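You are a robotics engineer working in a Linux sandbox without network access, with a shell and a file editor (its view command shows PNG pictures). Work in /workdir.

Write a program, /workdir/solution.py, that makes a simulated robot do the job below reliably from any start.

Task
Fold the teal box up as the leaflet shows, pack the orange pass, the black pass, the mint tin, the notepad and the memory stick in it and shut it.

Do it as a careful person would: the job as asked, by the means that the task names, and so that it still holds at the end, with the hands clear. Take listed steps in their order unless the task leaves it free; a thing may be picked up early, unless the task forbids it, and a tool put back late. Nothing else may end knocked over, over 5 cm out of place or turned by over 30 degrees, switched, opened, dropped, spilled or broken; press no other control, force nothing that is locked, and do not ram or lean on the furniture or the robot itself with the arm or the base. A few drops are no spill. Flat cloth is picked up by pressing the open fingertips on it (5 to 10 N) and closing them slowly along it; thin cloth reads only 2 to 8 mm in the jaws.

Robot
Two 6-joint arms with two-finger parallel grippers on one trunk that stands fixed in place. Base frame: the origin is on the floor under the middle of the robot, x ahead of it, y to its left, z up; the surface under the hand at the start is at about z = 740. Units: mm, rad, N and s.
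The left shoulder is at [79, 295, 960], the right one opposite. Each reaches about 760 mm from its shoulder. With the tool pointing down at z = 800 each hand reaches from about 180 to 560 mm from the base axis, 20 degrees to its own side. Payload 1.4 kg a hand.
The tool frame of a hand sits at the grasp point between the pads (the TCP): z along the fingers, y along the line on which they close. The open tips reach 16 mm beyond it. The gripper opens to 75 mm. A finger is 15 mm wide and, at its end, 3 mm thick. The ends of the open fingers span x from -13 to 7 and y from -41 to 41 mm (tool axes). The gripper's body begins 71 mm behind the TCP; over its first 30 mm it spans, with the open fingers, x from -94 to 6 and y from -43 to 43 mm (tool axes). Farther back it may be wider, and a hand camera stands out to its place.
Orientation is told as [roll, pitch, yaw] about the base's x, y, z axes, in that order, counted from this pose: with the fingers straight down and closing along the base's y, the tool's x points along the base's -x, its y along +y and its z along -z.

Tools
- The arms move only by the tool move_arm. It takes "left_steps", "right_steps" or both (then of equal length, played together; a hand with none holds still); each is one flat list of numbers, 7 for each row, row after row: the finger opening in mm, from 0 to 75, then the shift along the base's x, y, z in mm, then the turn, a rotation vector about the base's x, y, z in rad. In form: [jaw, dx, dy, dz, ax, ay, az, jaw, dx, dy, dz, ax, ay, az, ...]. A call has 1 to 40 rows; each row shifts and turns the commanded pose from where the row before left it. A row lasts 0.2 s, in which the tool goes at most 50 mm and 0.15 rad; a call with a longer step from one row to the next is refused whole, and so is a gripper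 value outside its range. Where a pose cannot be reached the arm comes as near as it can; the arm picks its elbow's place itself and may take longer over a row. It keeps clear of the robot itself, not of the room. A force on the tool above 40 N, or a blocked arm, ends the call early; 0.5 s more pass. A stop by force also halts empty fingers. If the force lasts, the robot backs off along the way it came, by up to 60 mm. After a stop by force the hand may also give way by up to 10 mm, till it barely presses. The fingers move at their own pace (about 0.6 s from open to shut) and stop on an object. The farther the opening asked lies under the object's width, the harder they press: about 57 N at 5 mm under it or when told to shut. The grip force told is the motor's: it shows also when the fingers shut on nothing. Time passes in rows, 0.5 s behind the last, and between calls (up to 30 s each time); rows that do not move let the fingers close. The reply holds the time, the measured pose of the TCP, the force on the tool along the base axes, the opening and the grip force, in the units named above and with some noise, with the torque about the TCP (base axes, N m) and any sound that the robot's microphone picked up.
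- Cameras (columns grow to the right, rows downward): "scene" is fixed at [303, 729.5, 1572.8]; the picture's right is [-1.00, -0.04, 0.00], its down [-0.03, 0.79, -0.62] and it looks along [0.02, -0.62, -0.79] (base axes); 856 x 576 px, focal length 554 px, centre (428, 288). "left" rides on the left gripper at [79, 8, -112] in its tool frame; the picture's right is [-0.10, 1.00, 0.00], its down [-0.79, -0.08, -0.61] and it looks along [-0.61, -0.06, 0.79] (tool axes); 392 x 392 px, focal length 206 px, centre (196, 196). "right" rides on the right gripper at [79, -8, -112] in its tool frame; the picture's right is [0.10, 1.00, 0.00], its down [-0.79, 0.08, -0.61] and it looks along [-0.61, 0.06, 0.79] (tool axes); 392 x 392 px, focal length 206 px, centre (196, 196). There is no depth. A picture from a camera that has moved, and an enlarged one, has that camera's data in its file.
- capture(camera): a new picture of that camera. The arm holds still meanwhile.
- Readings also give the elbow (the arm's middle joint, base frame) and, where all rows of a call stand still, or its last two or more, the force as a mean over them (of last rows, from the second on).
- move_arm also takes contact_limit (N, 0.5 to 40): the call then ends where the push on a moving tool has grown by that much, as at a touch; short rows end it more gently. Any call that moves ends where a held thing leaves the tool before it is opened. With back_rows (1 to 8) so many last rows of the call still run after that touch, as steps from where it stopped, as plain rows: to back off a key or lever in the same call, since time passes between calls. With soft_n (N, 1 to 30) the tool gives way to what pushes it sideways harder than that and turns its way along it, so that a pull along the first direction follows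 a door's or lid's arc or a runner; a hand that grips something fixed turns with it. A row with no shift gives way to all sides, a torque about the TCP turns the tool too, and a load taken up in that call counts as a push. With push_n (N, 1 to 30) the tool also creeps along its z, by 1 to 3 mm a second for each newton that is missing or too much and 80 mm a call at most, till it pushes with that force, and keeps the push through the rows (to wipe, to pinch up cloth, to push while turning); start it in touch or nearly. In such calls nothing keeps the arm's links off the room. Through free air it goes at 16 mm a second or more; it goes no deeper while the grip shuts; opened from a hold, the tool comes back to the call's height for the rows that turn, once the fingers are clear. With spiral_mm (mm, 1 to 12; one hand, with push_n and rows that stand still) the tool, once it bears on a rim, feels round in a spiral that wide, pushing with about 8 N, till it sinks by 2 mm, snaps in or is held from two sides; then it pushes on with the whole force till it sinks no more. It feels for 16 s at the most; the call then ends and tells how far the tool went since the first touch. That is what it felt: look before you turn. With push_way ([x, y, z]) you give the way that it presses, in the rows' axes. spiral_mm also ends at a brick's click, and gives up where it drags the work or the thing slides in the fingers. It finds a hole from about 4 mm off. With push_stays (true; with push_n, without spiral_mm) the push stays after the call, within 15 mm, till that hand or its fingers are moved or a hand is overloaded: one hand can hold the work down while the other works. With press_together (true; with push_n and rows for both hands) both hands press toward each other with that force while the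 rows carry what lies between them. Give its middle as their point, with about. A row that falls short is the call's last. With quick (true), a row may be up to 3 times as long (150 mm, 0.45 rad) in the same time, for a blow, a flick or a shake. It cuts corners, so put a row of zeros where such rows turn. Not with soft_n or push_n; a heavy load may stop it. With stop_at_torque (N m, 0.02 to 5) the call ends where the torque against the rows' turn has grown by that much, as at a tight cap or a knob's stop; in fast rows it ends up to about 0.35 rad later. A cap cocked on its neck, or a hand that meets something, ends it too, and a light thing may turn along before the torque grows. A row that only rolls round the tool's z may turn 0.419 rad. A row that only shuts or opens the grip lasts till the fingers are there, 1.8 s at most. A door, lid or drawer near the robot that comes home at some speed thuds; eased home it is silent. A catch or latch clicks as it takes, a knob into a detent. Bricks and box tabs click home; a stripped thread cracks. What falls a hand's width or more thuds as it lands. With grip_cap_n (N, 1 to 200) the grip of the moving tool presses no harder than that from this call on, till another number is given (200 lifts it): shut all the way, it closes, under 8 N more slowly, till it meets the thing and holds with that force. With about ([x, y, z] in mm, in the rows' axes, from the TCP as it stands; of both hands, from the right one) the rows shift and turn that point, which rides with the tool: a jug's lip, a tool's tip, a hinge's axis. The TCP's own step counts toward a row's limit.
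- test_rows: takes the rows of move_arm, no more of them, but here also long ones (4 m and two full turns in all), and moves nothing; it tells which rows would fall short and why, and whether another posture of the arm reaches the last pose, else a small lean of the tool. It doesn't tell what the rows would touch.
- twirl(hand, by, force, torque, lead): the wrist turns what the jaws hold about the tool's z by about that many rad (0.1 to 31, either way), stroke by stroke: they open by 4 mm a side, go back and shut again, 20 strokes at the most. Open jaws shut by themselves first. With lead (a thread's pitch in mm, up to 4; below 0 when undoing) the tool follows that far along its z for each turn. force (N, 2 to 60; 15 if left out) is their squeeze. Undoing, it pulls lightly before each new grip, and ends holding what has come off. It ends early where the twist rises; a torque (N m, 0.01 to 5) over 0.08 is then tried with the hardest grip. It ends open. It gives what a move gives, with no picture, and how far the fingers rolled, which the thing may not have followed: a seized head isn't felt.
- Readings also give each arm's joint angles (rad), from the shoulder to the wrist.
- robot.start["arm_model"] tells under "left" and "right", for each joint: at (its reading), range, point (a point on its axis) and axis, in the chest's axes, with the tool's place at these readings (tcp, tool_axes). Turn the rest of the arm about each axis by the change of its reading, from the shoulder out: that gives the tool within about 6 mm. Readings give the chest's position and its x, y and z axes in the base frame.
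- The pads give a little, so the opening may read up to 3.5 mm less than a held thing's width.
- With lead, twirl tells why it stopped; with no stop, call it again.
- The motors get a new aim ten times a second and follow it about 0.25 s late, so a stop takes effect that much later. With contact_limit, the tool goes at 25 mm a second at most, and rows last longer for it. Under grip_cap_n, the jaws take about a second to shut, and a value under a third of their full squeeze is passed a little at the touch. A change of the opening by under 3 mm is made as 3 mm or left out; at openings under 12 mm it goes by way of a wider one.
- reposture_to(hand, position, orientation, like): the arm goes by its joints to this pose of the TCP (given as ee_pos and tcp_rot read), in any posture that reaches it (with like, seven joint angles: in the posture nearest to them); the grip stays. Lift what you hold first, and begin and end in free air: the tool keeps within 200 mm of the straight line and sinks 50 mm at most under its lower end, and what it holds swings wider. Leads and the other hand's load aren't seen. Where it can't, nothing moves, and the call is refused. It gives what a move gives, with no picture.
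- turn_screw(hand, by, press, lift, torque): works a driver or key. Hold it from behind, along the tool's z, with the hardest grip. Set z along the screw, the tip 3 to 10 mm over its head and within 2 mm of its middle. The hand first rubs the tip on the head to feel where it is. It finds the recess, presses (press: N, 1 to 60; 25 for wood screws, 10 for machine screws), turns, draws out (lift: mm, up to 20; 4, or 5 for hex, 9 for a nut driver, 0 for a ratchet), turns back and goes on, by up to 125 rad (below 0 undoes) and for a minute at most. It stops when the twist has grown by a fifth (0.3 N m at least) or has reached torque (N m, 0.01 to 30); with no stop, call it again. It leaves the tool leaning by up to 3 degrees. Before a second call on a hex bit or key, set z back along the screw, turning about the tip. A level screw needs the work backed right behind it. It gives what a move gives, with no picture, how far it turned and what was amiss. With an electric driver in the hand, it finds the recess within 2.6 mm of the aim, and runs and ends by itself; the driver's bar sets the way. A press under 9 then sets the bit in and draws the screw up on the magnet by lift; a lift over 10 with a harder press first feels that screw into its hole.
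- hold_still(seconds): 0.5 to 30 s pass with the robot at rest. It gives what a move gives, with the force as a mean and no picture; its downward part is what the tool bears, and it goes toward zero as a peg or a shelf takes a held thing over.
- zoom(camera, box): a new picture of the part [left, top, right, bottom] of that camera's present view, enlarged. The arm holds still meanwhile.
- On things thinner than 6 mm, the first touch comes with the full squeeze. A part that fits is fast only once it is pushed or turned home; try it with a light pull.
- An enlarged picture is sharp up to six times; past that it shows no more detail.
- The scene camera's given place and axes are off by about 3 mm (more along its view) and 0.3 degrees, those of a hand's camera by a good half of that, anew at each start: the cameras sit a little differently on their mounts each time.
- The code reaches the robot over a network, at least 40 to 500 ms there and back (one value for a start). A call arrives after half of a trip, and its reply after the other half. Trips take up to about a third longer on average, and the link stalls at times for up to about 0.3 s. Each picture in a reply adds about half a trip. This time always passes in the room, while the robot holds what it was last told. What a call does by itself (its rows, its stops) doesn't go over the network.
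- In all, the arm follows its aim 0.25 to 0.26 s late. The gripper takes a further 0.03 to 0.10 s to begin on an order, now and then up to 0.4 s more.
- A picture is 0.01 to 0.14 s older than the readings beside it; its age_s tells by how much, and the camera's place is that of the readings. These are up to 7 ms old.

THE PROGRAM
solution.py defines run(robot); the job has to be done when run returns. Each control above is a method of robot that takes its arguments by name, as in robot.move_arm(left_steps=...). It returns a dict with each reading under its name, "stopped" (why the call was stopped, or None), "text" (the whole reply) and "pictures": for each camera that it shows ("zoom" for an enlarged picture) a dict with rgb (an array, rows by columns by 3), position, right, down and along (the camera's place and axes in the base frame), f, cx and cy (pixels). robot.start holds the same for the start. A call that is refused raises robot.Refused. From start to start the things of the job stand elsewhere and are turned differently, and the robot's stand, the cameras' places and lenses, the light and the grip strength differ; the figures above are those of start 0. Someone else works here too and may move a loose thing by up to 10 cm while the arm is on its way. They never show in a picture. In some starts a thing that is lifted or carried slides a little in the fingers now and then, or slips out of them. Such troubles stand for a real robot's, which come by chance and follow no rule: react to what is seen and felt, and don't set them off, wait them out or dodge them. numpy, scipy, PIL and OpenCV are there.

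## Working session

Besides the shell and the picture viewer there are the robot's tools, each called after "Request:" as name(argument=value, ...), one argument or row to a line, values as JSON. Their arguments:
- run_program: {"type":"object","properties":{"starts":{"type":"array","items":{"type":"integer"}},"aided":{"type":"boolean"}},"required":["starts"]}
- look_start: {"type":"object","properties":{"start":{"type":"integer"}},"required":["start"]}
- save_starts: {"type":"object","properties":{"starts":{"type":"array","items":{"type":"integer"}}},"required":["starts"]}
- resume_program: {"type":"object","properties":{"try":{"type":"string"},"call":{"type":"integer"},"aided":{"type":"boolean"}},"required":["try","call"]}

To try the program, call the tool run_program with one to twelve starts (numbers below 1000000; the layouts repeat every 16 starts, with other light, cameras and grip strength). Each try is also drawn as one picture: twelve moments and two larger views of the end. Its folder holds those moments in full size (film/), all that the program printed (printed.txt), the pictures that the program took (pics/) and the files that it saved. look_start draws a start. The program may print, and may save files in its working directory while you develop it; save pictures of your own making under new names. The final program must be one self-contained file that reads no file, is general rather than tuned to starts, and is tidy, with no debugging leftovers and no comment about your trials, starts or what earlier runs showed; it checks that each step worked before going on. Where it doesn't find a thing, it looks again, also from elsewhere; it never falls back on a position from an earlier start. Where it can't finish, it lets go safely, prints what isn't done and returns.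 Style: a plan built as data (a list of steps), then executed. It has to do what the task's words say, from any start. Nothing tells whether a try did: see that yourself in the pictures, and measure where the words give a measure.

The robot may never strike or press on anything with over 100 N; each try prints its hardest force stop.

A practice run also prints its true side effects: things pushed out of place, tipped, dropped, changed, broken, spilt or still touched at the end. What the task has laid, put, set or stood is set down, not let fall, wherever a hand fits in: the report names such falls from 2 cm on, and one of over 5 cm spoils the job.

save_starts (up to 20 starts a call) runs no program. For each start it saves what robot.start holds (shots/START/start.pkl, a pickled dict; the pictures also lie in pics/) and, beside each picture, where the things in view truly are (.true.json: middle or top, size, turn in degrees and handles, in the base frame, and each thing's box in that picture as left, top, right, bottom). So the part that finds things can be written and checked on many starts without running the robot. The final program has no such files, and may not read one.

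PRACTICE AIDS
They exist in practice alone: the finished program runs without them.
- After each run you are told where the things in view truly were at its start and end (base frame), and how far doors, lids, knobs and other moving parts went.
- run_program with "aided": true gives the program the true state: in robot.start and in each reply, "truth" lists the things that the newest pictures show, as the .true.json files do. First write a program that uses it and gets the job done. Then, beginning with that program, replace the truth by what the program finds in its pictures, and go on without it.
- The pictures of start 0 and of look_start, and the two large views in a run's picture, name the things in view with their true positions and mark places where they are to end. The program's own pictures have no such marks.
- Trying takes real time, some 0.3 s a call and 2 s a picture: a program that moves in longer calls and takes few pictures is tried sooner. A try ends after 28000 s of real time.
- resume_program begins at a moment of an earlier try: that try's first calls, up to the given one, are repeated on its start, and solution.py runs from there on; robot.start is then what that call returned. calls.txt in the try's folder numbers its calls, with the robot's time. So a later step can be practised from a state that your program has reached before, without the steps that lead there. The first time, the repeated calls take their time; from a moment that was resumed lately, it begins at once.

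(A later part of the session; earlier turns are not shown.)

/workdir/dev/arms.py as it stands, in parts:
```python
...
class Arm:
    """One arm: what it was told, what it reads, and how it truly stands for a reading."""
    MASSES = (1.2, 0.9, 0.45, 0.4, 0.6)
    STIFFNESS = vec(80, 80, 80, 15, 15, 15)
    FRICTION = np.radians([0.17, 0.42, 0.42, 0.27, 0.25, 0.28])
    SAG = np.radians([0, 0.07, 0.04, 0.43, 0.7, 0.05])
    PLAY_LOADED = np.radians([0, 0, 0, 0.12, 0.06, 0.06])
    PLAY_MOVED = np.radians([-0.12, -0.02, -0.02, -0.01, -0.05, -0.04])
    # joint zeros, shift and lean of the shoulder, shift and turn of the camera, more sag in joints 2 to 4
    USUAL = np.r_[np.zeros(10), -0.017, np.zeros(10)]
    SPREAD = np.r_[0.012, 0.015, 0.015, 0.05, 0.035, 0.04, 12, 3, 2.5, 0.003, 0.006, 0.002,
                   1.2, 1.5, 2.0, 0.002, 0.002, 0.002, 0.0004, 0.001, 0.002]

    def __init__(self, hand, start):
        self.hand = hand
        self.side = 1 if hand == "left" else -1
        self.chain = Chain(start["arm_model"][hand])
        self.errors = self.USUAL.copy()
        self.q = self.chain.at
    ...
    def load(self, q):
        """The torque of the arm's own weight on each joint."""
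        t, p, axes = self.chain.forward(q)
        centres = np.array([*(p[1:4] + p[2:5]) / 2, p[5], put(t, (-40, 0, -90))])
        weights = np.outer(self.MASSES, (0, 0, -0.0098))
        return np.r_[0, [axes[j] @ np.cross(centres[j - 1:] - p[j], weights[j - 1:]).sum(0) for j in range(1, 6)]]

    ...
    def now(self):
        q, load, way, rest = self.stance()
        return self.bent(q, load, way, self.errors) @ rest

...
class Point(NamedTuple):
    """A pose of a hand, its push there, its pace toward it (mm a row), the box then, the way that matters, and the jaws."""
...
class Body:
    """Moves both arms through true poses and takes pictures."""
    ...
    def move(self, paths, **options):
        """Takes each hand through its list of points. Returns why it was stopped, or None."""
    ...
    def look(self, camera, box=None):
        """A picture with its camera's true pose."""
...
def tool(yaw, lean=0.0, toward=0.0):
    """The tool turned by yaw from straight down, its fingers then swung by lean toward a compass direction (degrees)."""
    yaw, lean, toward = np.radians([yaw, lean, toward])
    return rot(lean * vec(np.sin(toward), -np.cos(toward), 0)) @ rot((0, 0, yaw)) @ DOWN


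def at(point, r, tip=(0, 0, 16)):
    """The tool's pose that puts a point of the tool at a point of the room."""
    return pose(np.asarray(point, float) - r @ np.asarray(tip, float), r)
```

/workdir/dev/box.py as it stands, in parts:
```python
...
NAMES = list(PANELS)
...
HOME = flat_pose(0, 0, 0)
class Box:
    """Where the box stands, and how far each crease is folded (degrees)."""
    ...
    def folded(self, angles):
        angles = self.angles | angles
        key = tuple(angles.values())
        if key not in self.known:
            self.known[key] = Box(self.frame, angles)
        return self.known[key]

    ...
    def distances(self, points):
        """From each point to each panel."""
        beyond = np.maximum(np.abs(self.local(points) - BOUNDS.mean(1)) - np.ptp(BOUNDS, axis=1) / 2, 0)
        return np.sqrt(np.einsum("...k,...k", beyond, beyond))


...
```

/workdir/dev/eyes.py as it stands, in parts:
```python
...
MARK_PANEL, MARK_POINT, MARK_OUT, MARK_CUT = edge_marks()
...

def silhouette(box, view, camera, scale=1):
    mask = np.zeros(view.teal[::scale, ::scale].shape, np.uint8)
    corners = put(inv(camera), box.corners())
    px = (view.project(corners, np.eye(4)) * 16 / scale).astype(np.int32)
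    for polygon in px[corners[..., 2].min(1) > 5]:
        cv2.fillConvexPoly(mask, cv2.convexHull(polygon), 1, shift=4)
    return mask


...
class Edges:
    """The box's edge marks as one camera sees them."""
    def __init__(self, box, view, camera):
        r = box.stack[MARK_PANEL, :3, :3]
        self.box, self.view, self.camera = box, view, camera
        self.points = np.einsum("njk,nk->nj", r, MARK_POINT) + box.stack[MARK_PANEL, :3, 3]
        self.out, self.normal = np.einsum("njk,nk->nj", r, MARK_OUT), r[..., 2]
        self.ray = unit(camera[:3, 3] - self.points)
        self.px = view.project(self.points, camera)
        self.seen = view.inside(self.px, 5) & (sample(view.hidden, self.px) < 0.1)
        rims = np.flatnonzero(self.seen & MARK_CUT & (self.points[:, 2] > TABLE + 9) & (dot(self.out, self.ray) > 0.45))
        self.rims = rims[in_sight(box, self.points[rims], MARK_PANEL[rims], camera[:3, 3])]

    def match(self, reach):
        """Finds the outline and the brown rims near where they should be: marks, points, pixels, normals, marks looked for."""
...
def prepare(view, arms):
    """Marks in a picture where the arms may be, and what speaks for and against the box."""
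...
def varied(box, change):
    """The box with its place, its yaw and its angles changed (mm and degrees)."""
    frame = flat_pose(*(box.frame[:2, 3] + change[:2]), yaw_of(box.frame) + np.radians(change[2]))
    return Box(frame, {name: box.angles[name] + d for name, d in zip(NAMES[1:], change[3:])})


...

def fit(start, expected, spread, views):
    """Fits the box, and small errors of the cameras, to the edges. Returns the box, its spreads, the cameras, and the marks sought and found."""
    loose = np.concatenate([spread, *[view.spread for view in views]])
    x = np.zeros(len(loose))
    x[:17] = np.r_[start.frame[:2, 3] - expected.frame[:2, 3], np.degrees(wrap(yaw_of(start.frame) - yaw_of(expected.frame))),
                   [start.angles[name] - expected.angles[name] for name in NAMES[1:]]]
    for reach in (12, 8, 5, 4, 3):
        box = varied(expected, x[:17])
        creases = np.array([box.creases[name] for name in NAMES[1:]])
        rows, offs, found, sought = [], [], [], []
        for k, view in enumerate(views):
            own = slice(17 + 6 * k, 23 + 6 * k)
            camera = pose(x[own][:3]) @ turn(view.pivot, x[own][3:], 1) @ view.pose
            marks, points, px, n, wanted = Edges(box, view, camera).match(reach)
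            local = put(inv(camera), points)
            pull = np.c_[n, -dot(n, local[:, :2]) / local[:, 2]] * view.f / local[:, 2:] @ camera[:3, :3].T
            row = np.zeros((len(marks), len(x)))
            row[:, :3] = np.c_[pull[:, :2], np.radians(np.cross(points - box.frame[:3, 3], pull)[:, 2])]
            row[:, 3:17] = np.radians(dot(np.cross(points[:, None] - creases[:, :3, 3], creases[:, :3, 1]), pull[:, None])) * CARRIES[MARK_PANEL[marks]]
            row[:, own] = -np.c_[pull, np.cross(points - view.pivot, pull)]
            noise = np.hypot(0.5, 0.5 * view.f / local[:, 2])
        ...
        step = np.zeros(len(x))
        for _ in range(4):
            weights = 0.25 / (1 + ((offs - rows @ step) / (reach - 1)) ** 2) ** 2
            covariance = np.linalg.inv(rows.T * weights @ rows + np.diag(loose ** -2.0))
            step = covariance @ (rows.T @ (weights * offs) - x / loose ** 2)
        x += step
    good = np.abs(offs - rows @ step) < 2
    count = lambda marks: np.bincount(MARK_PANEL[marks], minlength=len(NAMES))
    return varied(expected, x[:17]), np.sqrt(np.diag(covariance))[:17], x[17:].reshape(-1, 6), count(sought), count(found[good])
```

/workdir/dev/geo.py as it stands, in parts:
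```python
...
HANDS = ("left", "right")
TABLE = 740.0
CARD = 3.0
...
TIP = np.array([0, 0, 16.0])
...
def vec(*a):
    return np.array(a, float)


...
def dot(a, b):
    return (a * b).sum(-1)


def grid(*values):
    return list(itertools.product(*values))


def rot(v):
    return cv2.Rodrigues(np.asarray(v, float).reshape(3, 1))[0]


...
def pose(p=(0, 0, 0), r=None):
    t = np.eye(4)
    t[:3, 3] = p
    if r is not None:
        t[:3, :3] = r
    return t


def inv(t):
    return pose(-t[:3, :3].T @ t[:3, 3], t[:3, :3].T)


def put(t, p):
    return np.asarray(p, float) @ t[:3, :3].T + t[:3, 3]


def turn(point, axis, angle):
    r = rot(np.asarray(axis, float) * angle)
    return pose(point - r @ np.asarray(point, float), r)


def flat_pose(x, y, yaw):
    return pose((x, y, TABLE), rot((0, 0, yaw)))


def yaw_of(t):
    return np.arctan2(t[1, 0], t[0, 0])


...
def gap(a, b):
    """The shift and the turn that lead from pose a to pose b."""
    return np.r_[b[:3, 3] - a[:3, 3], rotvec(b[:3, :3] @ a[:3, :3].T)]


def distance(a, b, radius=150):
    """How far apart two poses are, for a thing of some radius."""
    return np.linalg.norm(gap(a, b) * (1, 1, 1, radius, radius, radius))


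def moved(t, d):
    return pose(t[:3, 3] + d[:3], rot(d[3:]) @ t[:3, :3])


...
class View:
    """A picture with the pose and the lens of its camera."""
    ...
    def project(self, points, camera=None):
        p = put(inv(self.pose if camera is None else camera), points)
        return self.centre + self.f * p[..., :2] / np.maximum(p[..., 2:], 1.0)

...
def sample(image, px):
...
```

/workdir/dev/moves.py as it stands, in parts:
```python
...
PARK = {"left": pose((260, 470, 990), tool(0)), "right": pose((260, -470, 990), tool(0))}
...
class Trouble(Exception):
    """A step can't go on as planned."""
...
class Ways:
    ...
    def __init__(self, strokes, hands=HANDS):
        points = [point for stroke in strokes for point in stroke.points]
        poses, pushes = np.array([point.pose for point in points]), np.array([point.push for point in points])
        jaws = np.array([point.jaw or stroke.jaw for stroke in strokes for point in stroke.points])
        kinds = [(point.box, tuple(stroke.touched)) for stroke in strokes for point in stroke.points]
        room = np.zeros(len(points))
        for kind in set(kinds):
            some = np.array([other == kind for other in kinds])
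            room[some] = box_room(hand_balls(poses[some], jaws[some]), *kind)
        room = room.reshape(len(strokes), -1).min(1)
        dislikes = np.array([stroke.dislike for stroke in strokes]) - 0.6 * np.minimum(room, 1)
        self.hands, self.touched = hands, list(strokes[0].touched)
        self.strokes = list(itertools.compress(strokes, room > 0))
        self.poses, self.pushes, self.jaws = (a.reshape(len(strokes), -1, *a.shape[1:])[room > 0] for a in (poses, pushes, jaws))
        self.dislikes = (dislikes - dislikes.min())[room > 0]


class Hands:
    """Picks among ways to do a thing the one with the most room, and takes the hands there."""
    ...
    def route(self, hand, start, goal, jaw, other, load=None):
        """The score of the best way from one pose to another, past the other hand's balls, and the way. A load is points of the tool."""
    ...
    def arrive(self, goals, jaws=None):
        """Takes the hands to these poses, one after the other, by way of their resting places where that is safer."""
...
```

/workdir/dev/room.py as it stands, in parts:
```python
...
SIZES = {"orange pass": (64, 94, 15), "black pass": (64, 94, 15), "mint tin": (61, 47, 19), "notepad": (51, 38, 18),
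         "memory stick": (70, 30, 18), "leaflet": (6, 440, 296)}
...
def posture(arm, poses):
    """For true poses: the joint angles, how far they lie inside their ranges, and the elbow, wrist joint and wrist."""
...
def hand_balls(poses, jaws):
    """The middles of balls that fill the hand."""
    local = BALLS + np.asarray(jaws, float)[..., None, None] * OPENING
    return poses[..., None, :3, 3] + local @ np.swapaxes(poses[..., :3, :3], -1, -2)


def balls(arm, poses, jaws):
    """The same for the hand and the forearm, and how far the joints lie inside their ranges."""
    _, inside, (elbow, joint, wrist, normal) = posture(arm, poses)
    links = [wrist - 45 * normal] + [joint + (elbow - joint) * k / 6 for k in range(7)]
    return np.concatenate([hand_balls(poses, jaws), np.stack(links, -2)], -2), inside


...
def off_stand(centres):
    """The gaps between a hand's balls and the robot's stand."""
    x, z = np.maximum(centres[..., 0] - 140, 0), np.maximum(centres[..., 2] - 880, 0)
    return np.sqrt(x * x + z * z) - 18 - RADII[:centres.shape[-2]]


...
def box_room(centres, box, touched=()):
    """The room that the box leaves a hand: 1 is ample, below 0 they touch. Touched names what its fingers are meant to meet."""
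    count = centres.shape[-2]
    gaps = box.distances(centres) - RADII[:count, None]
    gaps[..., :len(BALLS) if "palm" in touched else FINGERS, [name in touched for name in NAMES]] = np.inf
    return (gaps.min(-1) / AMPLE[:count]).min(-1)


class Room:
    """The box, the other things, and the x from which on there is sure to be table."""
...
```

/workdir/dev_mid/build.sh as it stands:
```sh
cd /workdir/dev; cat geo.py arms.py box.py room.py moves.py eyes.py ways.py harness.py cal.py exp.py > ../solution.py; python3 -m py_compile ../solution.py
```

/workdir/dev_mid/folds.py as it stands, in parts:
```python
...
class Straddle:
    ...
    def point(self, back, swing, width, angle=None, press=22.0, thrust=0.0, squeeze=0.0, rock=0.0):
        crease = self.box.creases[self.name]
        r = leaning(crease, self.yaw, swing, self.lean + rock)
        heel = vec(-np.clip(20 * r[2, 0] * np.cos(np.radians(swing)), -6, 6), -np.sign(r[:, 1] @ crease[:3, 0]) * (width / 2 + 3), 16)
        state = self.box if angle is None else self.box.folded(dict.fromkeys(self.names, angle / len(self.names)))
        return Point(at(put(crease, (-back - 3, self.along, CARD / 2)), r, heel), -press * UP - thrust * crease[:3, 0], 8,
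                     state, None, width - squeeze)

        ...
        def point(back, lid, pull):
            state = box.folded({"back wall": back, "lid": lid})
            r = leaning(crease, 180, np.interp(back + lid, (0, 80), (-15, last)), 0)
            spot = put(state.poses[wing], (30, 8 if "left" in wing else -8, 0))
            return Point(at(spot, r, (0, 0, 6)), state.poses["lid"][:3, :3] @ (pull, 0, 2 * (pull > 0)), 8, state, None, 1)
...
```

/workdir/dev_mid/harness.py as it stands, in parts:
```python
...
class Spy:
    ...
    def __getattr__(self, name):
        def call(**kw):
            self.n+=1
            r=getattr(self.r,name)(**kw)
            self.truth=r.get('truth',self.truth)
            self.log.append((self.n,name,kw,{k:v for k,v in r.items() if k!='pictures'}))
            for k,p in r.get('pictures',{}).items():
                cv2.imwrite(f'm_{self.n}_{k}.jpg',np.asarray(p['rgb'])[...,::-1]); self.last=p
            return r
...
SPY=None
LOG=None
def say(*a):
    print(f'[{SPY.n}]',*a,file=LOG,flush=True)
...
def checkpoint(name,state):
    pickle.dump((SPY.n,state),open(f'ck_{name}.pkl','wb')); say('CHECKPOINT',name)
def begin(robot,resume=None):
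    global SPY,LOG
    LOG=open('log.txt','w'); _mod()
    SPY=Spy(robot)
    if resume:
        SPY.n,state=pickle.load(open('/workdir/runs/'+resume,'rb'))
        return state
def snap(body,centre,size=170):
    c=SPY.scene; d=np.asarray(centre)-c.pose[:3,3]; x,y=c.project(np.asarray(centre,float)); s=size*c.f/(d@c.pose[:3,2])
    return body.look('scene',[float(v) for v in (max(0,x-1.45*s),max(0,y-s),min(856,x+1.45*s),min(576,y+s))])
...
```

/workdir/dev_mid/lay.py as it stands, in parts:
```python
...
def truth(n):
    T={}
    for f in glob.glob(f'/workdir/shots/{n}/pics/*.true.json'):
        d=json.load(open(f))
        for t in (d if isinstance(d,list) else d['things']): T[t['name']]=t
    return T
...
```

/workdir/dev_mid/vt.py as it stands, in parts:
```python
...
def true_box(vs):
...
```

View /tmp/a.png

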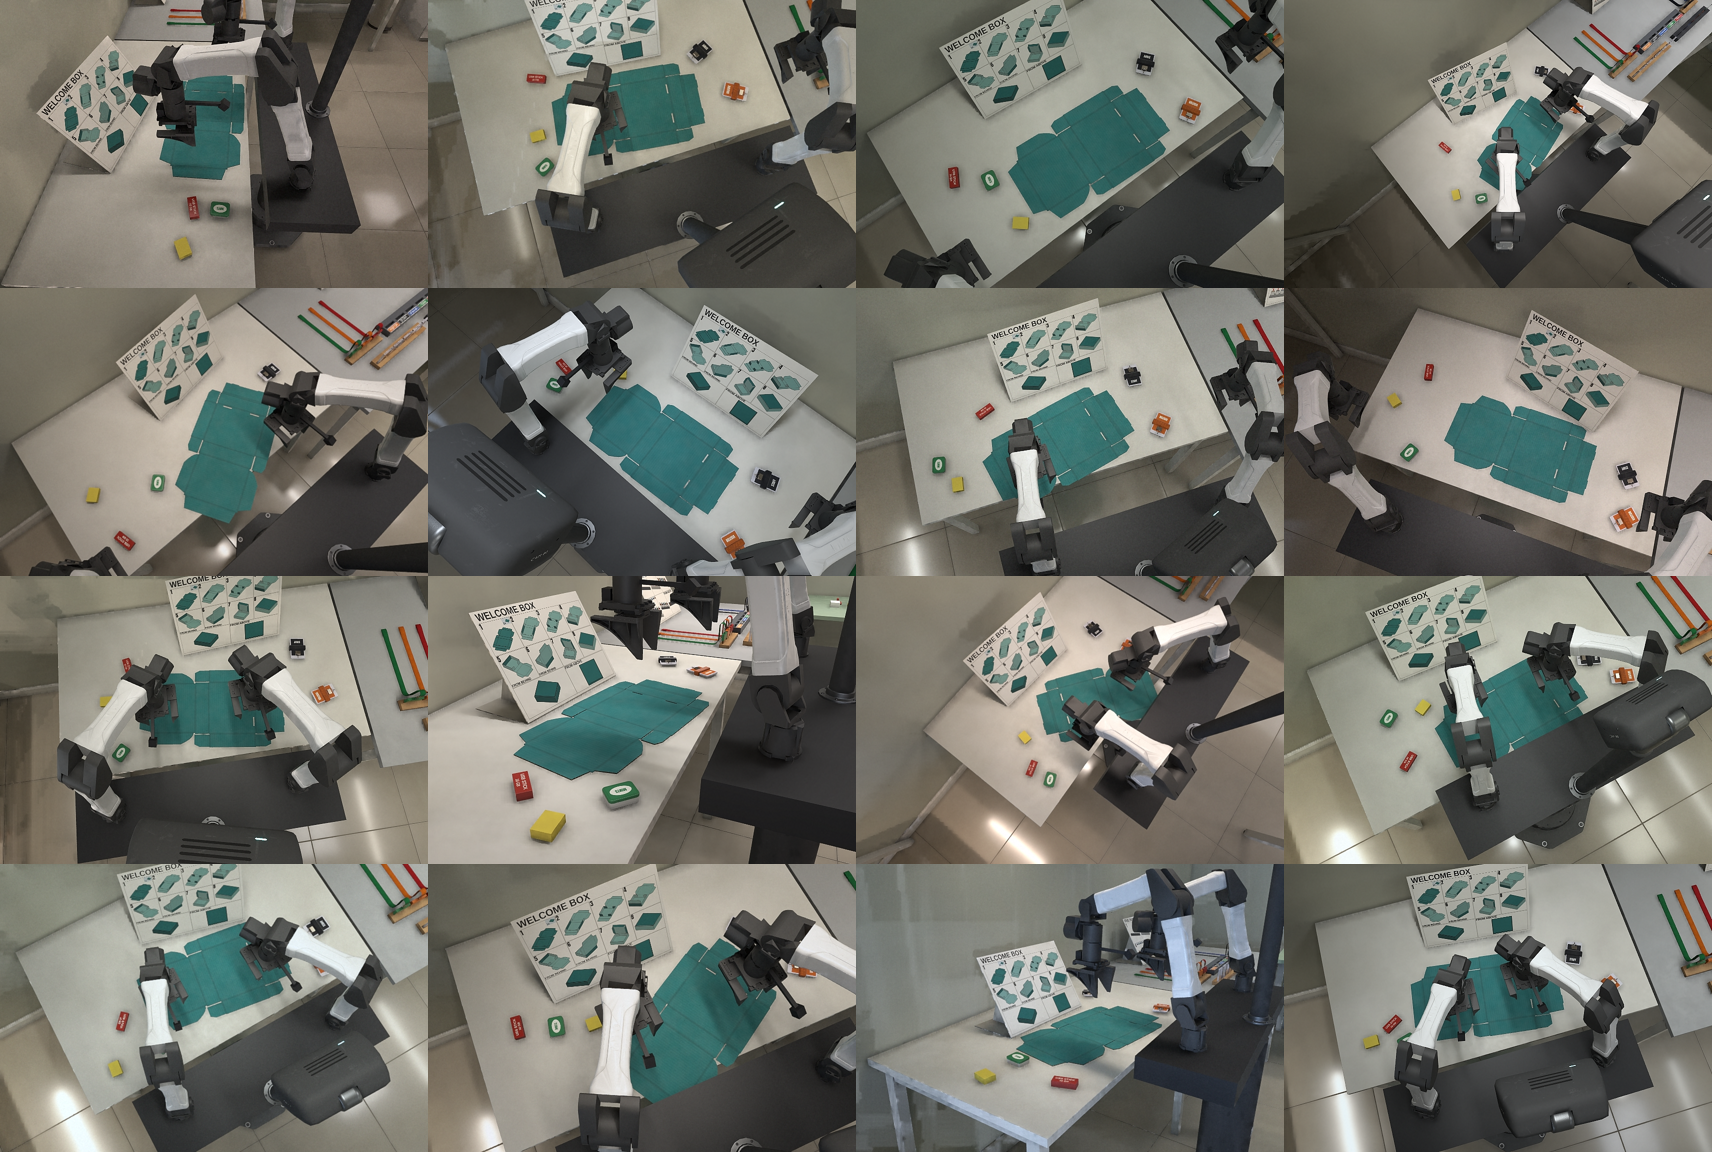

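```bash
cd /workdir/dev; rm -f cal.py; cat > survey.py <<'E'


# ---------------------------------------------------------------- finding the blank and the leaflet, and the robot's own errors

def locate(view, box, spread):
    """Fits the flat blank to one picture whose camera may be off by a spread. Returns the box and the camera's correction."""
    view.pivot, view.spread = view.pose[:3, 3].copy(), np.repeat(spread, 3)
    box, _, (correction,), _, _ = fit(box, box, np.r_[(0.01, 0.01, 0.01) if spread[0] > 1 else (15, 15, 4), [0.01] * 14], [view])
    return box, correction


def find_blank(view):
    """The flat blank in a picture of the whole table, and the share of it that was seen."""
    cell = 5.0
    x, y = np.meshgrid(np.arange(-150, 1150, cell), np.arange(-900, 900, cell))
    px = view.project(np.dstack([x, y, np.full_like(x, TABLE + CARD)]))
    teal = sample(view.teal, px) * view.inside(px)
    best = (-np.inf, None)
    for yaw in np.radians(np.arange(0, 360, 3)):
        shape = np.zeros((171, 171), np.uint8)
        for corners in Box(flat_pose(0, 0, yaw)).corners()[..., :2] / cell + 85:
            cv2.fillConvexPoly(shape, cv2.convexHull((16 * corners).astype(np.int32)), 1, shift=4)
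        pattern = 2.5 * shape - 1.5 * cv2.dilate(shape, np.ones((9, 9), np.uint8))
        _, score, _, (i, j) = cv2.minMaxLoc(cv2.matchTemplate(teal, pattern.astype(np.float32), cv2.TM_CCORR))
        best = max(best, (score / shape.sum(), (x[0, i + 85], y[j + 85, 0], yaw)), key=lambda b: b[0])
    return locate(view, Box(flat_pose(*best[1])), (0.01, 1e-5))[0], best[0]


def outline_of(box):
    """Points on the flat blank's outline, and their outward normals."""
    points, out = placed_marks(box)
    free = box.distances(points + 7 * out).min(1) > 5
    return points[free], out[free]


def match_outline(view, box):
    """The blank's edges in a picture whose camera may be some degrees off: points, pixels and normals."""
    points, out = outline_of(box)
    inner, outer = view.project(points - 7 * out), view.project(points + 7 * out)
    shifts = np.array(grid(*[range(-36, 37, 3)] * 2))[:, None]
    best = (-1, None)
    for roll in np.radians(np.arange(-6, 7, 2)):
        a, b = [(px - view.centre) @ rot((0, 0, roll))[:2, :2].T + view.centre + shifts for px in (inner, outer)]
        hits = (sample(view.teal, a) * (1 - sample(view.teal, b)) * view.inside(a) * view.inside(b)).sum(1)
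        k = hits.argmax()
        best = max(best, (hits[k], vec(shifts[k, 0, 1] / view.f, -shifts[k, 0, 0] / view.f, -roll)), key=lambda b: b[0])
    view.pose = view.pose @ pose(r=rot(best[1]))
    camera = locate(view, box, (10, 0.04))[1] @ view.pose
    _, points, px, n, sought = Edges(box, view, camera).match(3)
    good = np.abs(dot(view.project(points, camera) - px, n)) < 1.2
    return (points[good], px[good], n[good]) if good.sum() > max(25, 0.5 * len(sought)) else None


def fit_arm(arm, shots):
    """Sets the arm's errors to those that best explain its camera's pictures. Returns each picture's misfit (px)."""
    def offsets(x):
        errors = Arm.USUAL + x[:-1] * Arm.SPREAD
        return [dot(view.project(points[::2], arm.camera(view.stance, view.mount, errors)) - px[::2], n[::2]) + 0.4 * x[-1]
                for view, (points, px, n) in shots]

    def misfit(x):
        return np.r_[np.concatenate([off / np.sqrt(1.5 ** 2 + np.mean(off ** 2)) for off in offsets(x)]), x]

    x = least_squares(lambda x: np.r_[np.concatenate(offsets(x)) / 10, x], np.zeros(len(Arm.USUAL) + 1), max_nfev=6).x
    x = least_squares(misfit, x, max_nfev=15).x
    arm.errors = Arm.USUAL + x[:-1] * Arm.SPREAD
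    arm.goal = moved(arm.now(), gap(arm.read, arm.told))
    arm.bias = x[-1]  # DEV
    return np.array([np.sqrt(np.mean(off ** 2)) for off in offsets(x)])


def looking(arm, target, r, away):
    """The tool's pose from which its camera has a point well clear of the fingers in its picture."""
    return at(target, r, vec(79, 8 * arm.side, -112) + away * vec(-0.3, 0, 0.95))


def survey_poses(arm, box, count=9):
    """Varied poses from which the hand's camera sees much of the blank's outline."""
    marks = outline_of(box)[0][::4]
    options = []
    for yaw, lean, toward, u, v, away in np.random.default_rng(1).uniform((-75, 0, 0, -100, -150, 210), (75, 30, 360, 100, 250, 330), (900, 6)):
        goal = looking(arm, put(box.frame, (u, v, 0)), tool(yaw - 45 * arm.side, lean, toward), away)
        x, y, z = (put(inv(goal), marks) - (79, 0, -112)).T
        seen = (np.abs(y) < 0.8 * z) & (x < 0.08 * z) & (x > -0.65 * z)
        if goal[2, 3] > 830 and 220 < goal[0, 3] < box.frame[0, 3] + 50 and arm.side * goal[1, 3] > -170 and seen.mean() > 0.3:
            centres, inside = balls(arm, goal, 75)
            options += [goal] * bool(inside > 0.3 and off_stand(centres).min() > 25)
    chosen = [max(options, key=lambda p: p[2, 3] - 300 * p[2, 2])]
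    while len(chosen) < count:
        chosen.append(max(options[:80], key=lambda p: min(distance(p, c, 250) for c in chosen)))
    tour = [chosen.pop(0)]
    while chosen:
        tour.append(chosen.pop(int(np.argmin([distance(tour[-1], p, 250) for p in chosen]))))
    return tour


def calibrate(hands, eyes, hand):
    """Learns an arm's errors from pictures of the flat blank."""
    arm, box, shots = hands.arm[hand], hands.room.box, []
    for goal in survey_poses(arm, box):
        hands.body.move({hand: [Point(goal, pace=45)]})
        view = eyes.take(hand)
        edges = match_outline(view, box)
        if edges:
            shots.append((view, edges))
            if len(shots) in (1, 3):
                fit_arm(arm, shots)
    while len(shots) > 3:
        misfit = fit_arm(arm, shots)
        say(hand, (misfit * 10).round().astype(int), [len(s[1][0]) for s in shots], round(arm.bias, 1), (arm.errors - Arm.USUAL) / Arm.SPREAD)
        if misfit.max() < 0.9:
            return
        shots.pop(misfit.argmax())
    raise Trouble(f"the {hand} hand's pictures of the blank don't agree")
E
python - <<'E'
e=open('eyes.py').read()
e=e.replace('''def silhouette(''','''def placed_marks(box):
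    """The edge marks and their outward normals in the room."""
    r = box.stack[MARK_PANEL, :3, :3]
    return np.einsum("njk,nk->nj", r, MARK_POINT) + box.stack[MARK_PANEL, :3, 3], np.einsum("njk,nk->nj", r, MARK_OUT)


def silhouette(''')
e=e.replace('''        r = box.stack[MARK_PANEL, :3, :3]
        self.box, self.view, self.camera = box, view, camera
        self.points = np.einsum("njk,nk->nj", r, MARK_POINT) + box.stack[MARK_PANEL, :3, 3]
        self.out, self.normal = np.einsum("njk,nk->nj", r, MARK_OUT), r[..., 2]
''','''        self.box, self.view, self.camera = box, view, camera
        self.points, self.out = placed_marks(box)
        self.normal = box.stack[MARK_PANEL, :3, 2]
''')
e=e.replace('''    return varied(expected, x[:17]), np.sqrt(np.diag(covariance))[:17], x[17:].reshape(-1, 6), count(sought), count(found[good])
''','''    corrections = [correction(view, errors) for view, errors in zip(views, x[17:].reshape(-1, 6))]
    return varied(expected, x[:17]), np.sqrt(np.diag(covariance))[:17], corrections, count(sought), count(found[good])
''').replace("camera = pose(x[own][:3]) @ turn(view.pivot, x[own][3:], 1) @ view.pose","camera = correction(view, x[own]) @ view.pose")
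e=e.replace('''def fit(start''','''def correction(view, errors):
    return pose(errors[:3]) @ turn(view.pivot, errors[3:], 1)


def fit(start''')
e+='''

class Eyes:
    """Keeps the room's box as the cameras show it."""

    def __init__(self, hands):
        self.hands, self.body, self.room = hands, hands.body, hands.room
        self.wide = View(self.body.robot.start["pictures"]["scene"])

    def take(self, camera, points=None):
        """A picture that is ready for matching; the scene's is enlarged to some points."""
        crop = None
        if camera == "scene" and points is not None:
            px, size = self.wide.project(points).reshape(-1, 2), vec(*self.wide.teal.shape[::-1])
            half = size * np.clip(((np.ptp(px, axis=0) + 50) / size).max(), 0.25, 1) / 2
            middle = np.clip((px.min(0) + px.max(0)) / 2, half, size - half)
            crop = np.r_[middle - half, middle + half].round().tolist()
        view = self.body.look(camera, crop)
        keep(self.hands, camera, view)  # DEV
        prepare(view, [balls(arm, arm.now(), arm.width)[0] for arm in self.body.arm.values()])
        if camera == "scene":
            view.pivot, view.spread = view.pose[:3, 3].copy(), np.repeat((0.5, 0.0008), 3)
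        else:
            view.pivot, view.spread = put(self.body.arm[camera].now(), TIP), np.repeat((1.8, 0.007), 3)
        return view
'''
open('eyes.py','w').write(e)
h=open('harness.py').read()
h=h[:h.index('def snap(')]+'''def true_box(truth,box):
    T={t['name']:t for t in truth}
    ang={n:T['teal box '+n]['now'] for n in NAMES if 'teal box '+n in T}
    box=box.folded(ang)
    if 'teal box lid' in T and 'teal box back wall' not in T:
        box=box.folded({'back wall':np.degrees(np.arcsin(np.clip((T['teal box lid']['pivot'][2]-741.5)/52.8,-1,1)))})
    local=Box(np.eye(4),box.angles)
    A=[local.creases[n][:2,3] for n in ang]; B=[T['teal box '+n]['pivot'][:2] for n in ang]
    if 'teal box' in T: A.append((0,0)); B.append(T['teal box']['centre'][:2])
    A,B=np.array(A),np.array(B); frame=box.frame
    if len(A)>2:
        a,b=A-A.mean(0),B-B.mean(0)
        yaw=np.arctan2((a[:,0]*b[:,1]-a[:,1]*b[:,0]).sum(),(a*b).sum())
        frame=flat_pose(*(B.mean(0)-rot((0,0,yaw))[:2,:2]@A.mean(0)),yaw)
    return Box(frame,box.angles),ang
def run(robot):
    t=time.process_time()
    try:
        main(robot)
    except Exception:
        LOG.write(''.join(traceback.format_exc().splitlines(True)[-9:])); print('EXC')
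    finally:
        say('END cpu',round(time.process_time()-t),'clock',SPY.log[-1][3].get('clock') if SPY.log else 0)
        pickle.dump(SPY.log,open('calls.pkl','wb')); pickle.dump(VIEWS,open('views.pkl','wb')); LOG.close()
VIEWS=[]
def keep(hands,camera,view):
    picture=dict(SPY.last); picture['rgb']=cv2.imencode('.jpg',np.asarray(picture['rgb'])[...,:3],[cv2.IMWRITE_JPEG_QUALITY,98,cv2.IMWRITE_JPEG_SAMPLING_FACTOR,cv2.IMWRITE_JPEG_SAMPLING_FACTOR_444])[1]
    VIEWS.append(dict(n=SPY.n,camera=camera,picture=picture,pose=view.pose,truth=SPY.truth,frame=hands.room.box.frame,angles=hands.room.box.angles,things=dict(hands.room.things),
                      arms=[balls(a,a.now(),a.width)[0] for a in hands.arm.values()],tips={h:put(a.now(),TIP) for h,a in hands.arm.items()}))
def xyyaw(f): return np.r_[f[:2,3],np.degrees(yaw_of(f))]
'''
h=h.replace('''                cv2.imwrite(f'm_{self.n}_{k}.jpg',np.asarray(p['rgb'])[...,::-1]); self.last=p''','''                self.last=p''')
open('harness.py','w').write(h)
E
cat > exp.py <<'E'

def main(robot):
    begin(robot)
    body=Body(SPY); room=Room(Box(HOME)); hands=Hands(body,room); eyes=Eyes(hands)
    hands.arrive(PARK)
    room.box,share=find_blank(eyes.take('scene')); T={t['name']:t for t in SPY.truth}
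    view=eyes.take('scene',room.box.corners())
    room.box=locate(view,room.box,(0.01,1e-5))[0]
    body.scene=locate(view,room.box,(3,0.005))[1]
    say('blank',round(share,2),xyyaw(room.box.frame),xyyaw(room.box.frame)-xyyaw(true_box(SPY.truth,room.box)[0].frame))
    for hand,arm in hands.arm.items():
        try: calibrate(hands,eyes,hand)
        except Trouble as e: say(e)
        for goal in (pose((350,230*arm.side,1010),tool(-20*arm.side,42,-20*arm.side)),pose((340,360*arm.side,1010),tool(0,15,0)),PARK[hand]):
            hands.arrive({hand:goal}); eyes.take(hand); T|={t['name']:t for t in SPY.truth}
    checkpoint('cal',(hands,eyes))
    for name in list(SIZES)[:5]:
        if name not in T: say('no',name); continue
        p=vec(*T[name]['centre']); hand=HANDS[int(p[1]<0)]; arm=hands.arm[hand]
        b=np.degrees(np.arctan2(p[1]-300*arm.side,p[0]-60))
        for lean in (0,12,24,36,48):
            goal=looking(arm,p,tool(b,lean,b),210+lean)
            if posture(arm,goal)[1]>0.25: break
        hands.arrive({hand:goal}); eyes.take(hand)
    say([(k,t) for k,t in T.items() if 'leaf' in k])
E
echo 'cd /workdir/dev; cat geo.py arms.py box.py room.py moves.py eyes.py survey.py ways.py harness.py exp.py > ../solution.py; python3 -m py_compile ../solution.py' > build.sh; sh build.sh
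cat > t.py <<'E'
from load import *
from lay import truth
for n in (0,4,9,10,14):
    class R: start=pickle.load(open(f'../shots/{n}/start.pkl','rb'))
    h=Hands(Body(R),Room(Box(HOME)))
    v=View(R.start['pictures']['scene']); prepare(v,[balls(a,a.now(),75)[0] for a in h.arm.values()])
    t=time.time(); b,s=find_blank(v); T=truth(n)['teal box']; t1=time.time()
    print(n,round(s,2),xyyaw(b.frame),T['centre'],T['yaw'],len(survey_poses(h.arm['left'],b)),round(t1-t,1),round(time.time()-t1,1))
    print(h.route('left',h.arm['left'].goal,PARK['left'],75,balls(h.arm['right'],h.arm['right'].goal,75)[0])[0])
E
export OMP_NUM_THREADS=1; python t.py; df -h /workdir | tail -1; du -sh ../runs; free -g | head -2
```

```text
0 0.73 [ 365.7 -130.7   -2.3] [365.0, -128.0, 741.0] -2.0 9 0.5 0.1
0.5842066545667524
4 0.91 [517.8 -73.7  31.3] [522.0, -85.0, 741.0] 32.0 9 0.4 0.1
0.5842066545667524
9 0.98 [455.6  -4.1 -11.5] [445.0, -4.0, 741.0] -12.0 9 0.4 0.1
0.5842066545667524
10 0.64 [428.  142.1 142.8] [425.0, 141.0, 741.0] 143.0 9 0.4 0.2
0.5842066545667524
14 0.93 [445.8  55.7 -10.1] [454.0, 42.0, 741.0] -10.0 9 0.4 0.2
0.5842066545667524
/dev/vda        252G  2.8G   79G   4% /
1.4G	../runs
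               total        used        free      shared  buff/cache   available
Mem:               3           0           3           0           0           3
```

```bash
cd /workdir/dev; python - <<'E'
a=open('arms.py').read()
a=a.replace("0.04, 12, 3, 2.5, 0.003, 0.006, 0.002,","0.04, 14, 9, 2.5, 0.003, 0.006, 0.004,")
open('arms.py','w').write(a)
m=open('moves.py').read()
m=m.replace('''        kinds = [(point.box, tuple(stroke.touched)) for stroke in strokes for point in stroke.points]
        room = np.zeros(len(points))
        for kind in set(kinds):
            some = np.array([other == kind for other in kinds])
            room[some] = box_room(hand_balls(poses[some], jaws[some]), *kind)
''','''        room, kinds = np.zeros(len(points)), {}
        for k, kind in enumerate((point.box, tuple(stroke.touched)) for stroke in strokes for point in stroke.points):
            kinds.setdefault(kind, []).append(k)
        for kind, numbers in kinds.items():
            for some in np.array_split(numbers, len(numbers) // 100 + 1):
                room[some] = box_room(hand_balls(poses[some], jaws[some]), *kind)
''')
open('moves.py','w').write(m)
E
sh build.sh; cat lg.sh
```

```text
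d=$(ls -d /workdir/runs/* | tail -1); echo $d; cut -c1-${1:-230} $d/log.txt
```

Request:
run_program(
  starts=[1,2,3,4,5,6,7,9,10,11,13,14],
  aided=true,
)

```text
start 1: the program ran to its end; ended at 95 s after 62 calls; force stops 0; side effects: none; picture: runs/073_start1/film.png
truly, at the start (base frame, mm): teal box middle [402.0, -4.0, 741.0], turned -7.0 degrees; orange pass middle [357.0, -342.0, 748.0], turned 148.0 degrees; teal box inside top [402.0, -2.0, 743.0], turned -7.0 degrees; black pass middle [553.0, -266.0, 748.0], turned 24.0 degrees; mint tin middle [296.0, 429.0, 749.0], turned -62.0 degrees; notepad middle [418.0, 425.0, 749.0], turned 90.0 degrees; memory stick middle [639.0, 374.0, 749.0], turned -112.0 degrees; teal box left back ear middle [285.0, 130.0, 741.0], turned to 0.0 degrees (shut 90.0, open 0.0); teal box left lid wing middle [310.0, 245.0, 741.0], turned to 0.0 degrees (shut 90.0, open 0.0); teal box back wall middle [417.0, 113.0, 741.0], turned to -0.0 degrees (shut 90.0, open 0.0); teal box left side middle [270.0, 13.0, 741.0], turned to 0.0 degrees (shut 90.0, open 0.0); teal box lid middle [432.0, 225.0, 741.0], turned to 0.0 degrees (shut 90.0, open 0.0); green lanyard head middle [300.0, -689.0, 795.0], turned -90.0 degrees; teal box lid flap middle [446.0, 333.0, 741.0], turned to 0.0 degrees (shut 90.0, open 0.0); teal box inner wall middle [379.0, -180.0, 741.0], turned to -0.0 degrees (shut 90.0, open 0.0); teal box left front ear middle [255.0, -103.0, 741.0], turned to -0.0 degrees (shut 90.0, open 0.0)
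truly, at the end (base frame, mm): teal box middle [402.0, -4.0, 741.0], turned -7.0 degrees; orange pass middle [357.0, -342.0, 748.0], turned 148.0 degrees; teal box inside top [402.0, -2.0, 743.0], turned -7.0 degrees; black pass middle [553.0, -266.0, 748.0], turned 24.0 degrees; mint tin middle [296.0, 429.0, 749.0], turned -62.0 degrees; notepad middle [418.0, 425.0, 749.0], turned 90.0 degrees; memory stick middle [639.0, 374.0, 749.0], turned -112.0 degrees; teal box right front ear middle [519.0, -138.0, 741.0], turned to -0.0 degrees (shut 90.0, open 0.0); teal box lid flap middle [446.0, 333.0, 741.0], turned to 0.0 degrees (shut 90.0, open 0.0); teal box right lid wing middle [554.0, 213.0, 741.0], turned to 0.0 degrees (shut 90.0, open 0.0); teal box inner wall middle [379.0, -180.0, 741.0], turned to -0.0 degrees (shut 90.0, open 0.0); teal box wall top middle [383.0, -151.0, 741.0], turned to -0.0 degrees (shut 90.0, open 0.0); teal box front wall middle [387.0, -121.0, 741.0], turned to -0.0 degrees (shut 90.0, open 0.0); teal box lid middle [432.0, 225.0, 741.0], turned to 0.0 degrees (shut 90.0, open 0.0); teal box right side middle [534.0, -21.0, 741.0], turned to 0.0 degrees (shut 90.0, open 0.0); teal box right back ear middle [549.0, 96.0, 741.0], turned to 0.0 degrees (shut 90.0, open 0.0)
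truly, parts that move: teal box left back ear turns from 90 (shut) to 0 (open) degrees: 0 at the start, 0 to 0 on the way, 0 at the end; teal box left lid wing turns from 90 (shut) to 0 (open) degrees: 0 at the start, 0 to 0 on the way, 0 at the end; teal box back wall turns from 90 (shut) to 0 (open) degrees: -0 at the start, -0 to -0 on the way, -0 at the end; teal box left side turns from 90 (shut) to 0 (open) degrees: 0 at the start, 0 to 0 on the way, 0 at the end; teal box lid turns from 90 (shut) to 0 (open) degrees: 0 at the start, 0 to 0 on the way, 0 at the end; teal box lid flap turns from 90 (shut) to 0 (open) degrees: 0 at the start, 0 to 0 on the way, 0 at the end; teal box inner wall turns from 90 (shut) to 0 (open) degrees: -0 at the start, -0 to -0 on the way, -0 at the end; teal box left front ear turns from 90 (shut) to 0 (open) degrees: -0 at the start, -0 to -0 on the way, -0 at the end

start 2: the program ran to its end; ended at 76 s after 62 calls; force stops 0; side effects: none; picture: runs/073_start2/film.png
truly, at the start (base frame, mm): teal box middle [419.0, -103.0, 741.0], turned -3.0 degrees; orange pass middle [321.0, -409.0, 748.0], turned 29.0 degrees; teal box inside top [419.0, -102.0, 743.0], turned -3.0 degrees; black pass middle [567.0, -400.0, 748.0], turned 39.0 degrees; mint tin middle [531.0, 318.0, 749.0], turned 171.0 degrees; notepad middle [352.0, 313.0, 749.0], turned 52.0 degrees; memory stick middle [613.0, 414.0, 749.0], turned 155.0 degrees; green lanyard head middle [350.0, -789.0, 795.0], turned -90.0 degrees; teal box inner wall middle [410.0, -281.0, 741.0], turned to -0.0 degrees (shut 90.0, open 0.0); teal box wall top middle [411.0, -251.0, 741.0], turned to -0.0 degrees (shut 90.0, open 0.0); teal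 box left front ear middle [280.0, -214.0, 741.0], turned to -0.0 degrees (shut 90.0, open 0.0); teal box front wall middle [413.0, -222.0, 741.0], turned to -0.0 degrees (shut 90.0, open 0.0); teal box lid flap middle [436.0, 236.0, 741.0], turned to 0.0 degrees (shut 90.0, open 0.0); long lanyard rest middle [341.0, -865.0, 765.0], turned -90.0 degrees; teal box left lid wing middle [308.0, 137.0, 741.0], turned to 0.0 degrees (shut 90.0, open 0.0); teal box right front ear middle [545.0, -228.0, 741.0], turned to -0.0 degrees (shut 90.0, open 0.0)
truly, at the end (base frame, mm): teal box middle [419.0, -103.0, 741.0], turned -3.0 degrees; orange pass middle [321.0, -409.0, 748.0], turned 29.0 degrees; teal box inside top [419.0, -102.0, 743.0], turned -3.0 degrees; black pass middle [567.0, -400.0, 748.0], turned 39.0 degrees; mint tin middle [531.0, 318.0, 749.0], turned 171.0 degrees; notepad middle [352.0, 313.0, 749.0], turned 52.0 degrees; memory stick middle [613.0, 414.0, 749.0], turned 155.0 degrees; teal box right front ear middle [545.0, -228.0, 741.0], turned to -0.0 degrees (shut 90.0, open 0.0); teal box inner wall middle [410.0, -281.0, 741.0], turned to -0.0 degrees (shut 90.0, open 0.0); teal box wall top middle [411.0, -251.0, 741.0], turned to -0.0 degrees (shut 90.0, open 0.0); teal box front wall middle [413.0, -222.0, 741.0], turned to -0.0 degrees (shut 90.0, open 0.0); teal box lid flap middle [436.0, 236.0, 741.0], turned to 0.0 degrees (shut 90.0, open 0.0); teal box right lid wing middle [553.0, 125.0, 741.0], turned to 0.0 degrees (shut 90.0, open 0.0); teal box right side middle [552.0, -110.0, 741.0], turned to 0.0 degrees (shut 90.0, open 0.0); teal box lid middle [431.0, 128.0, 741.0], turned to 0.0 degrees (shut 90.0, open 0.0); teal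 box left front ear middle [280.0, -214.0, 741.0], turned to -0.0 degrees (shut 90.0, open 0.0)
truly, parts that move: teal box inner wall turns from 90 (shut) to 0 (open) degrees: -0 at the start, -0 to -0 on the way, -0 at the end; teal box wall top turns from 90 (shut) to 0 (open) degrees: -0 at the start, -0 to -0 on the way, -0 at the end; teal box left front ear turns from 90 (shut) to 0 (open) degrees: -0 at the start, -0 to -0 on the way, -0 at the end; teal box front wall turns from 90 (shut) to 0 (open) degrees: -0 at the start, -0 to -0 on the way, -0 at the end; teal box lid flap turns from 90 (shut) to 0 (open) degrees: 0 at the start, 0 to 0 on the way, 0 at the end; teal box left lid wing turns from 90 (shut) to 0 (open) degrees: 0 at the start, 0 to 0 on the way, 0 at the end; teal box right front ear turns from 90 (shut) to 0 (open) degrees: -0 at the start, -0 to -0 on the way, -0 at the end; teal box left side turns from 90 (shut) to 0 (open) degrees: 0 at the start, 0 to 0 on the way, 0 at the end

start 3: the program ran to its end; ended at 71 s after 62 calls; force stops 0; side effects: none; picture: runs/073_start3/film.png
truly, at the start (base frame, mm): teal box middle [374.0, -178.0, 741.0], turned 15.0 degrees; orange pass middle [288.0, -488.0, 748.0], turned 118.0 degrees; teal box inside top [374.0, -176.0, 743.0], turned 15.0 degrees; black pass middle [593.0, -508.0, 748.0], turned 126.0 degrees; mint tin middle [272.0, 257.0, 749.0], turned 60.0 degrees; notepad middle [374.0, 344.0, 749.0], turned 155.0 degrees; memory stick middle [613.0, 230.0, 749.0], turned 9.0 degrees; teal box lid middle [315.0, 46.0, 741.0], turned to 0.0 degrees (shut 90.0, open 0.0); teal box lid flap middle [288.0, 151.0, 741.0], turned to 0.0 degrees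 (shut 90.0, open 0.0); teal box left lid wing middle [196.0, 18.0, 741.0], turned to 0.0 degrees (shut 90.0, open 0.0); teal box back wall middle [344.0, -63.0, 741.0], turned to -0.0 degrees (shut 90.0, open 0.0); teal box right lid wing middle [433.0, 81.0, 741.0], turned to 0.0 degrees (shut 90.0, open 0.0); teal box left side middle [245.0, -211.0, 741.0], turned to 0.0 degrees (shut 90.0, open 0.0); teal box left back ear middle [216.0, -98.0, 741.0], turned to 0.0 degrees (shut 90.0, open 0.0); teal box left front ear middle [275.0, -325.0, 741.0], turned to -0.0 degrees (shut 90.0, open 0.0); teal box front wall middle [404.0, -292.0, 741.0], turned to -0.0 degrees (shut 90.0, open 0.0)
truly, at the end (base frame, mm): teal box middle [374.0, -178.0, 741.0], turned 15.0 degrees; orange pass middle [288.0, -488.0, 748.0], turned 118.0 degrees; teal box inside top [374.0, -176.0, 743.0], turned 15.0 degrees; black pass middle [593.0, -508.0, 748.0], turned 126.0 degrees; mint tin middle [272.0, 257.0, 749.0], turned 60.0 degrees; notepad middle [374.0, 344.0, 749.0], turned 155.0 degrees; memory stick middle [613.0, 230.0, 749.0], turned 9.0 degrees; teal box inner wall middle [419.0, -349.0, 741.0], turned to -0.0 degrees (shut 90.0, open 0.0); teal box right lid wing middle [433.0, 81.0, 741.0], turned to 0.0 degrees (shut 90.0, open 0.0); teal box right front ear middle [533.0, -257.0, 741.0], turned to -0.0 degrees (shut 90.0, open 0.0); teal box wall top middle [412.0, -321.0, 741.0], turned to -0.0 degrees (shut 90.0, open 0.0); teal box front wall middle [404.0, -292.0, 741.0], turned to -0.0 degrees (shut 90.0, open 0.0); teal box right back ear middle [473.0, -30.0, 741.0], turned to 0.0 degrees (shut 90.0, open 0.0); teal box lid flap middle [288.0, 151.0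, 741.0], turned to 0.0 degrees (shut 90.0, open 0.0); teal box lid middle [315.0, 46.0, 741.0], turned to 0.0 degrees (shut 90.0, open 0.0); teal box left front ear middle [275.0, -325.0, 741.0], turned to -0.0 degrees (shut 90.0, open 0.0)
truly, parts that move: teal box lid turns from 90 (shut) to 0 (open) degrees: 0 at the start, 0 to 0 on the way, 0 at the end; teal box lid flap turns from 90 (shut) to 0 (open) degrees: 0 at the start, 0 to 0 on the way, 0 at the end; teal box left lid wing turns from 90 (shut) to 0 (open) degrees: 0 at the start, 0 to 0 on the way, 0 at the end; teal box back wall turns from 90 (shut) to 0 (open) degrees: -0 at the start, -0 to -0 on the way, -0 at the end; teal box right lid wing turns from 90 (shut) to 0 (open) degrees: 0 at the start, 0 to 0 on the way, 0 at the end; teal box left side turns from 90 (shut) to 0 (open) degrees: 0 at the start, 0 to 0 on the way, 0 at the end; teal box left back ear turns from 90 (shut) to 0 (open) degrees: 0 at the start, 0 to 0 on the way, 0 at the end; teal box left front ear turns from 90 (shut) to 0 (open) degrees: -0 at the start, -0 to -0 on the way, -0 at the end

start 4: the program ran to its end; ended at 77 s after 62 calls; force stops 0; side effects: none; picture: runs/073_start4/film.png
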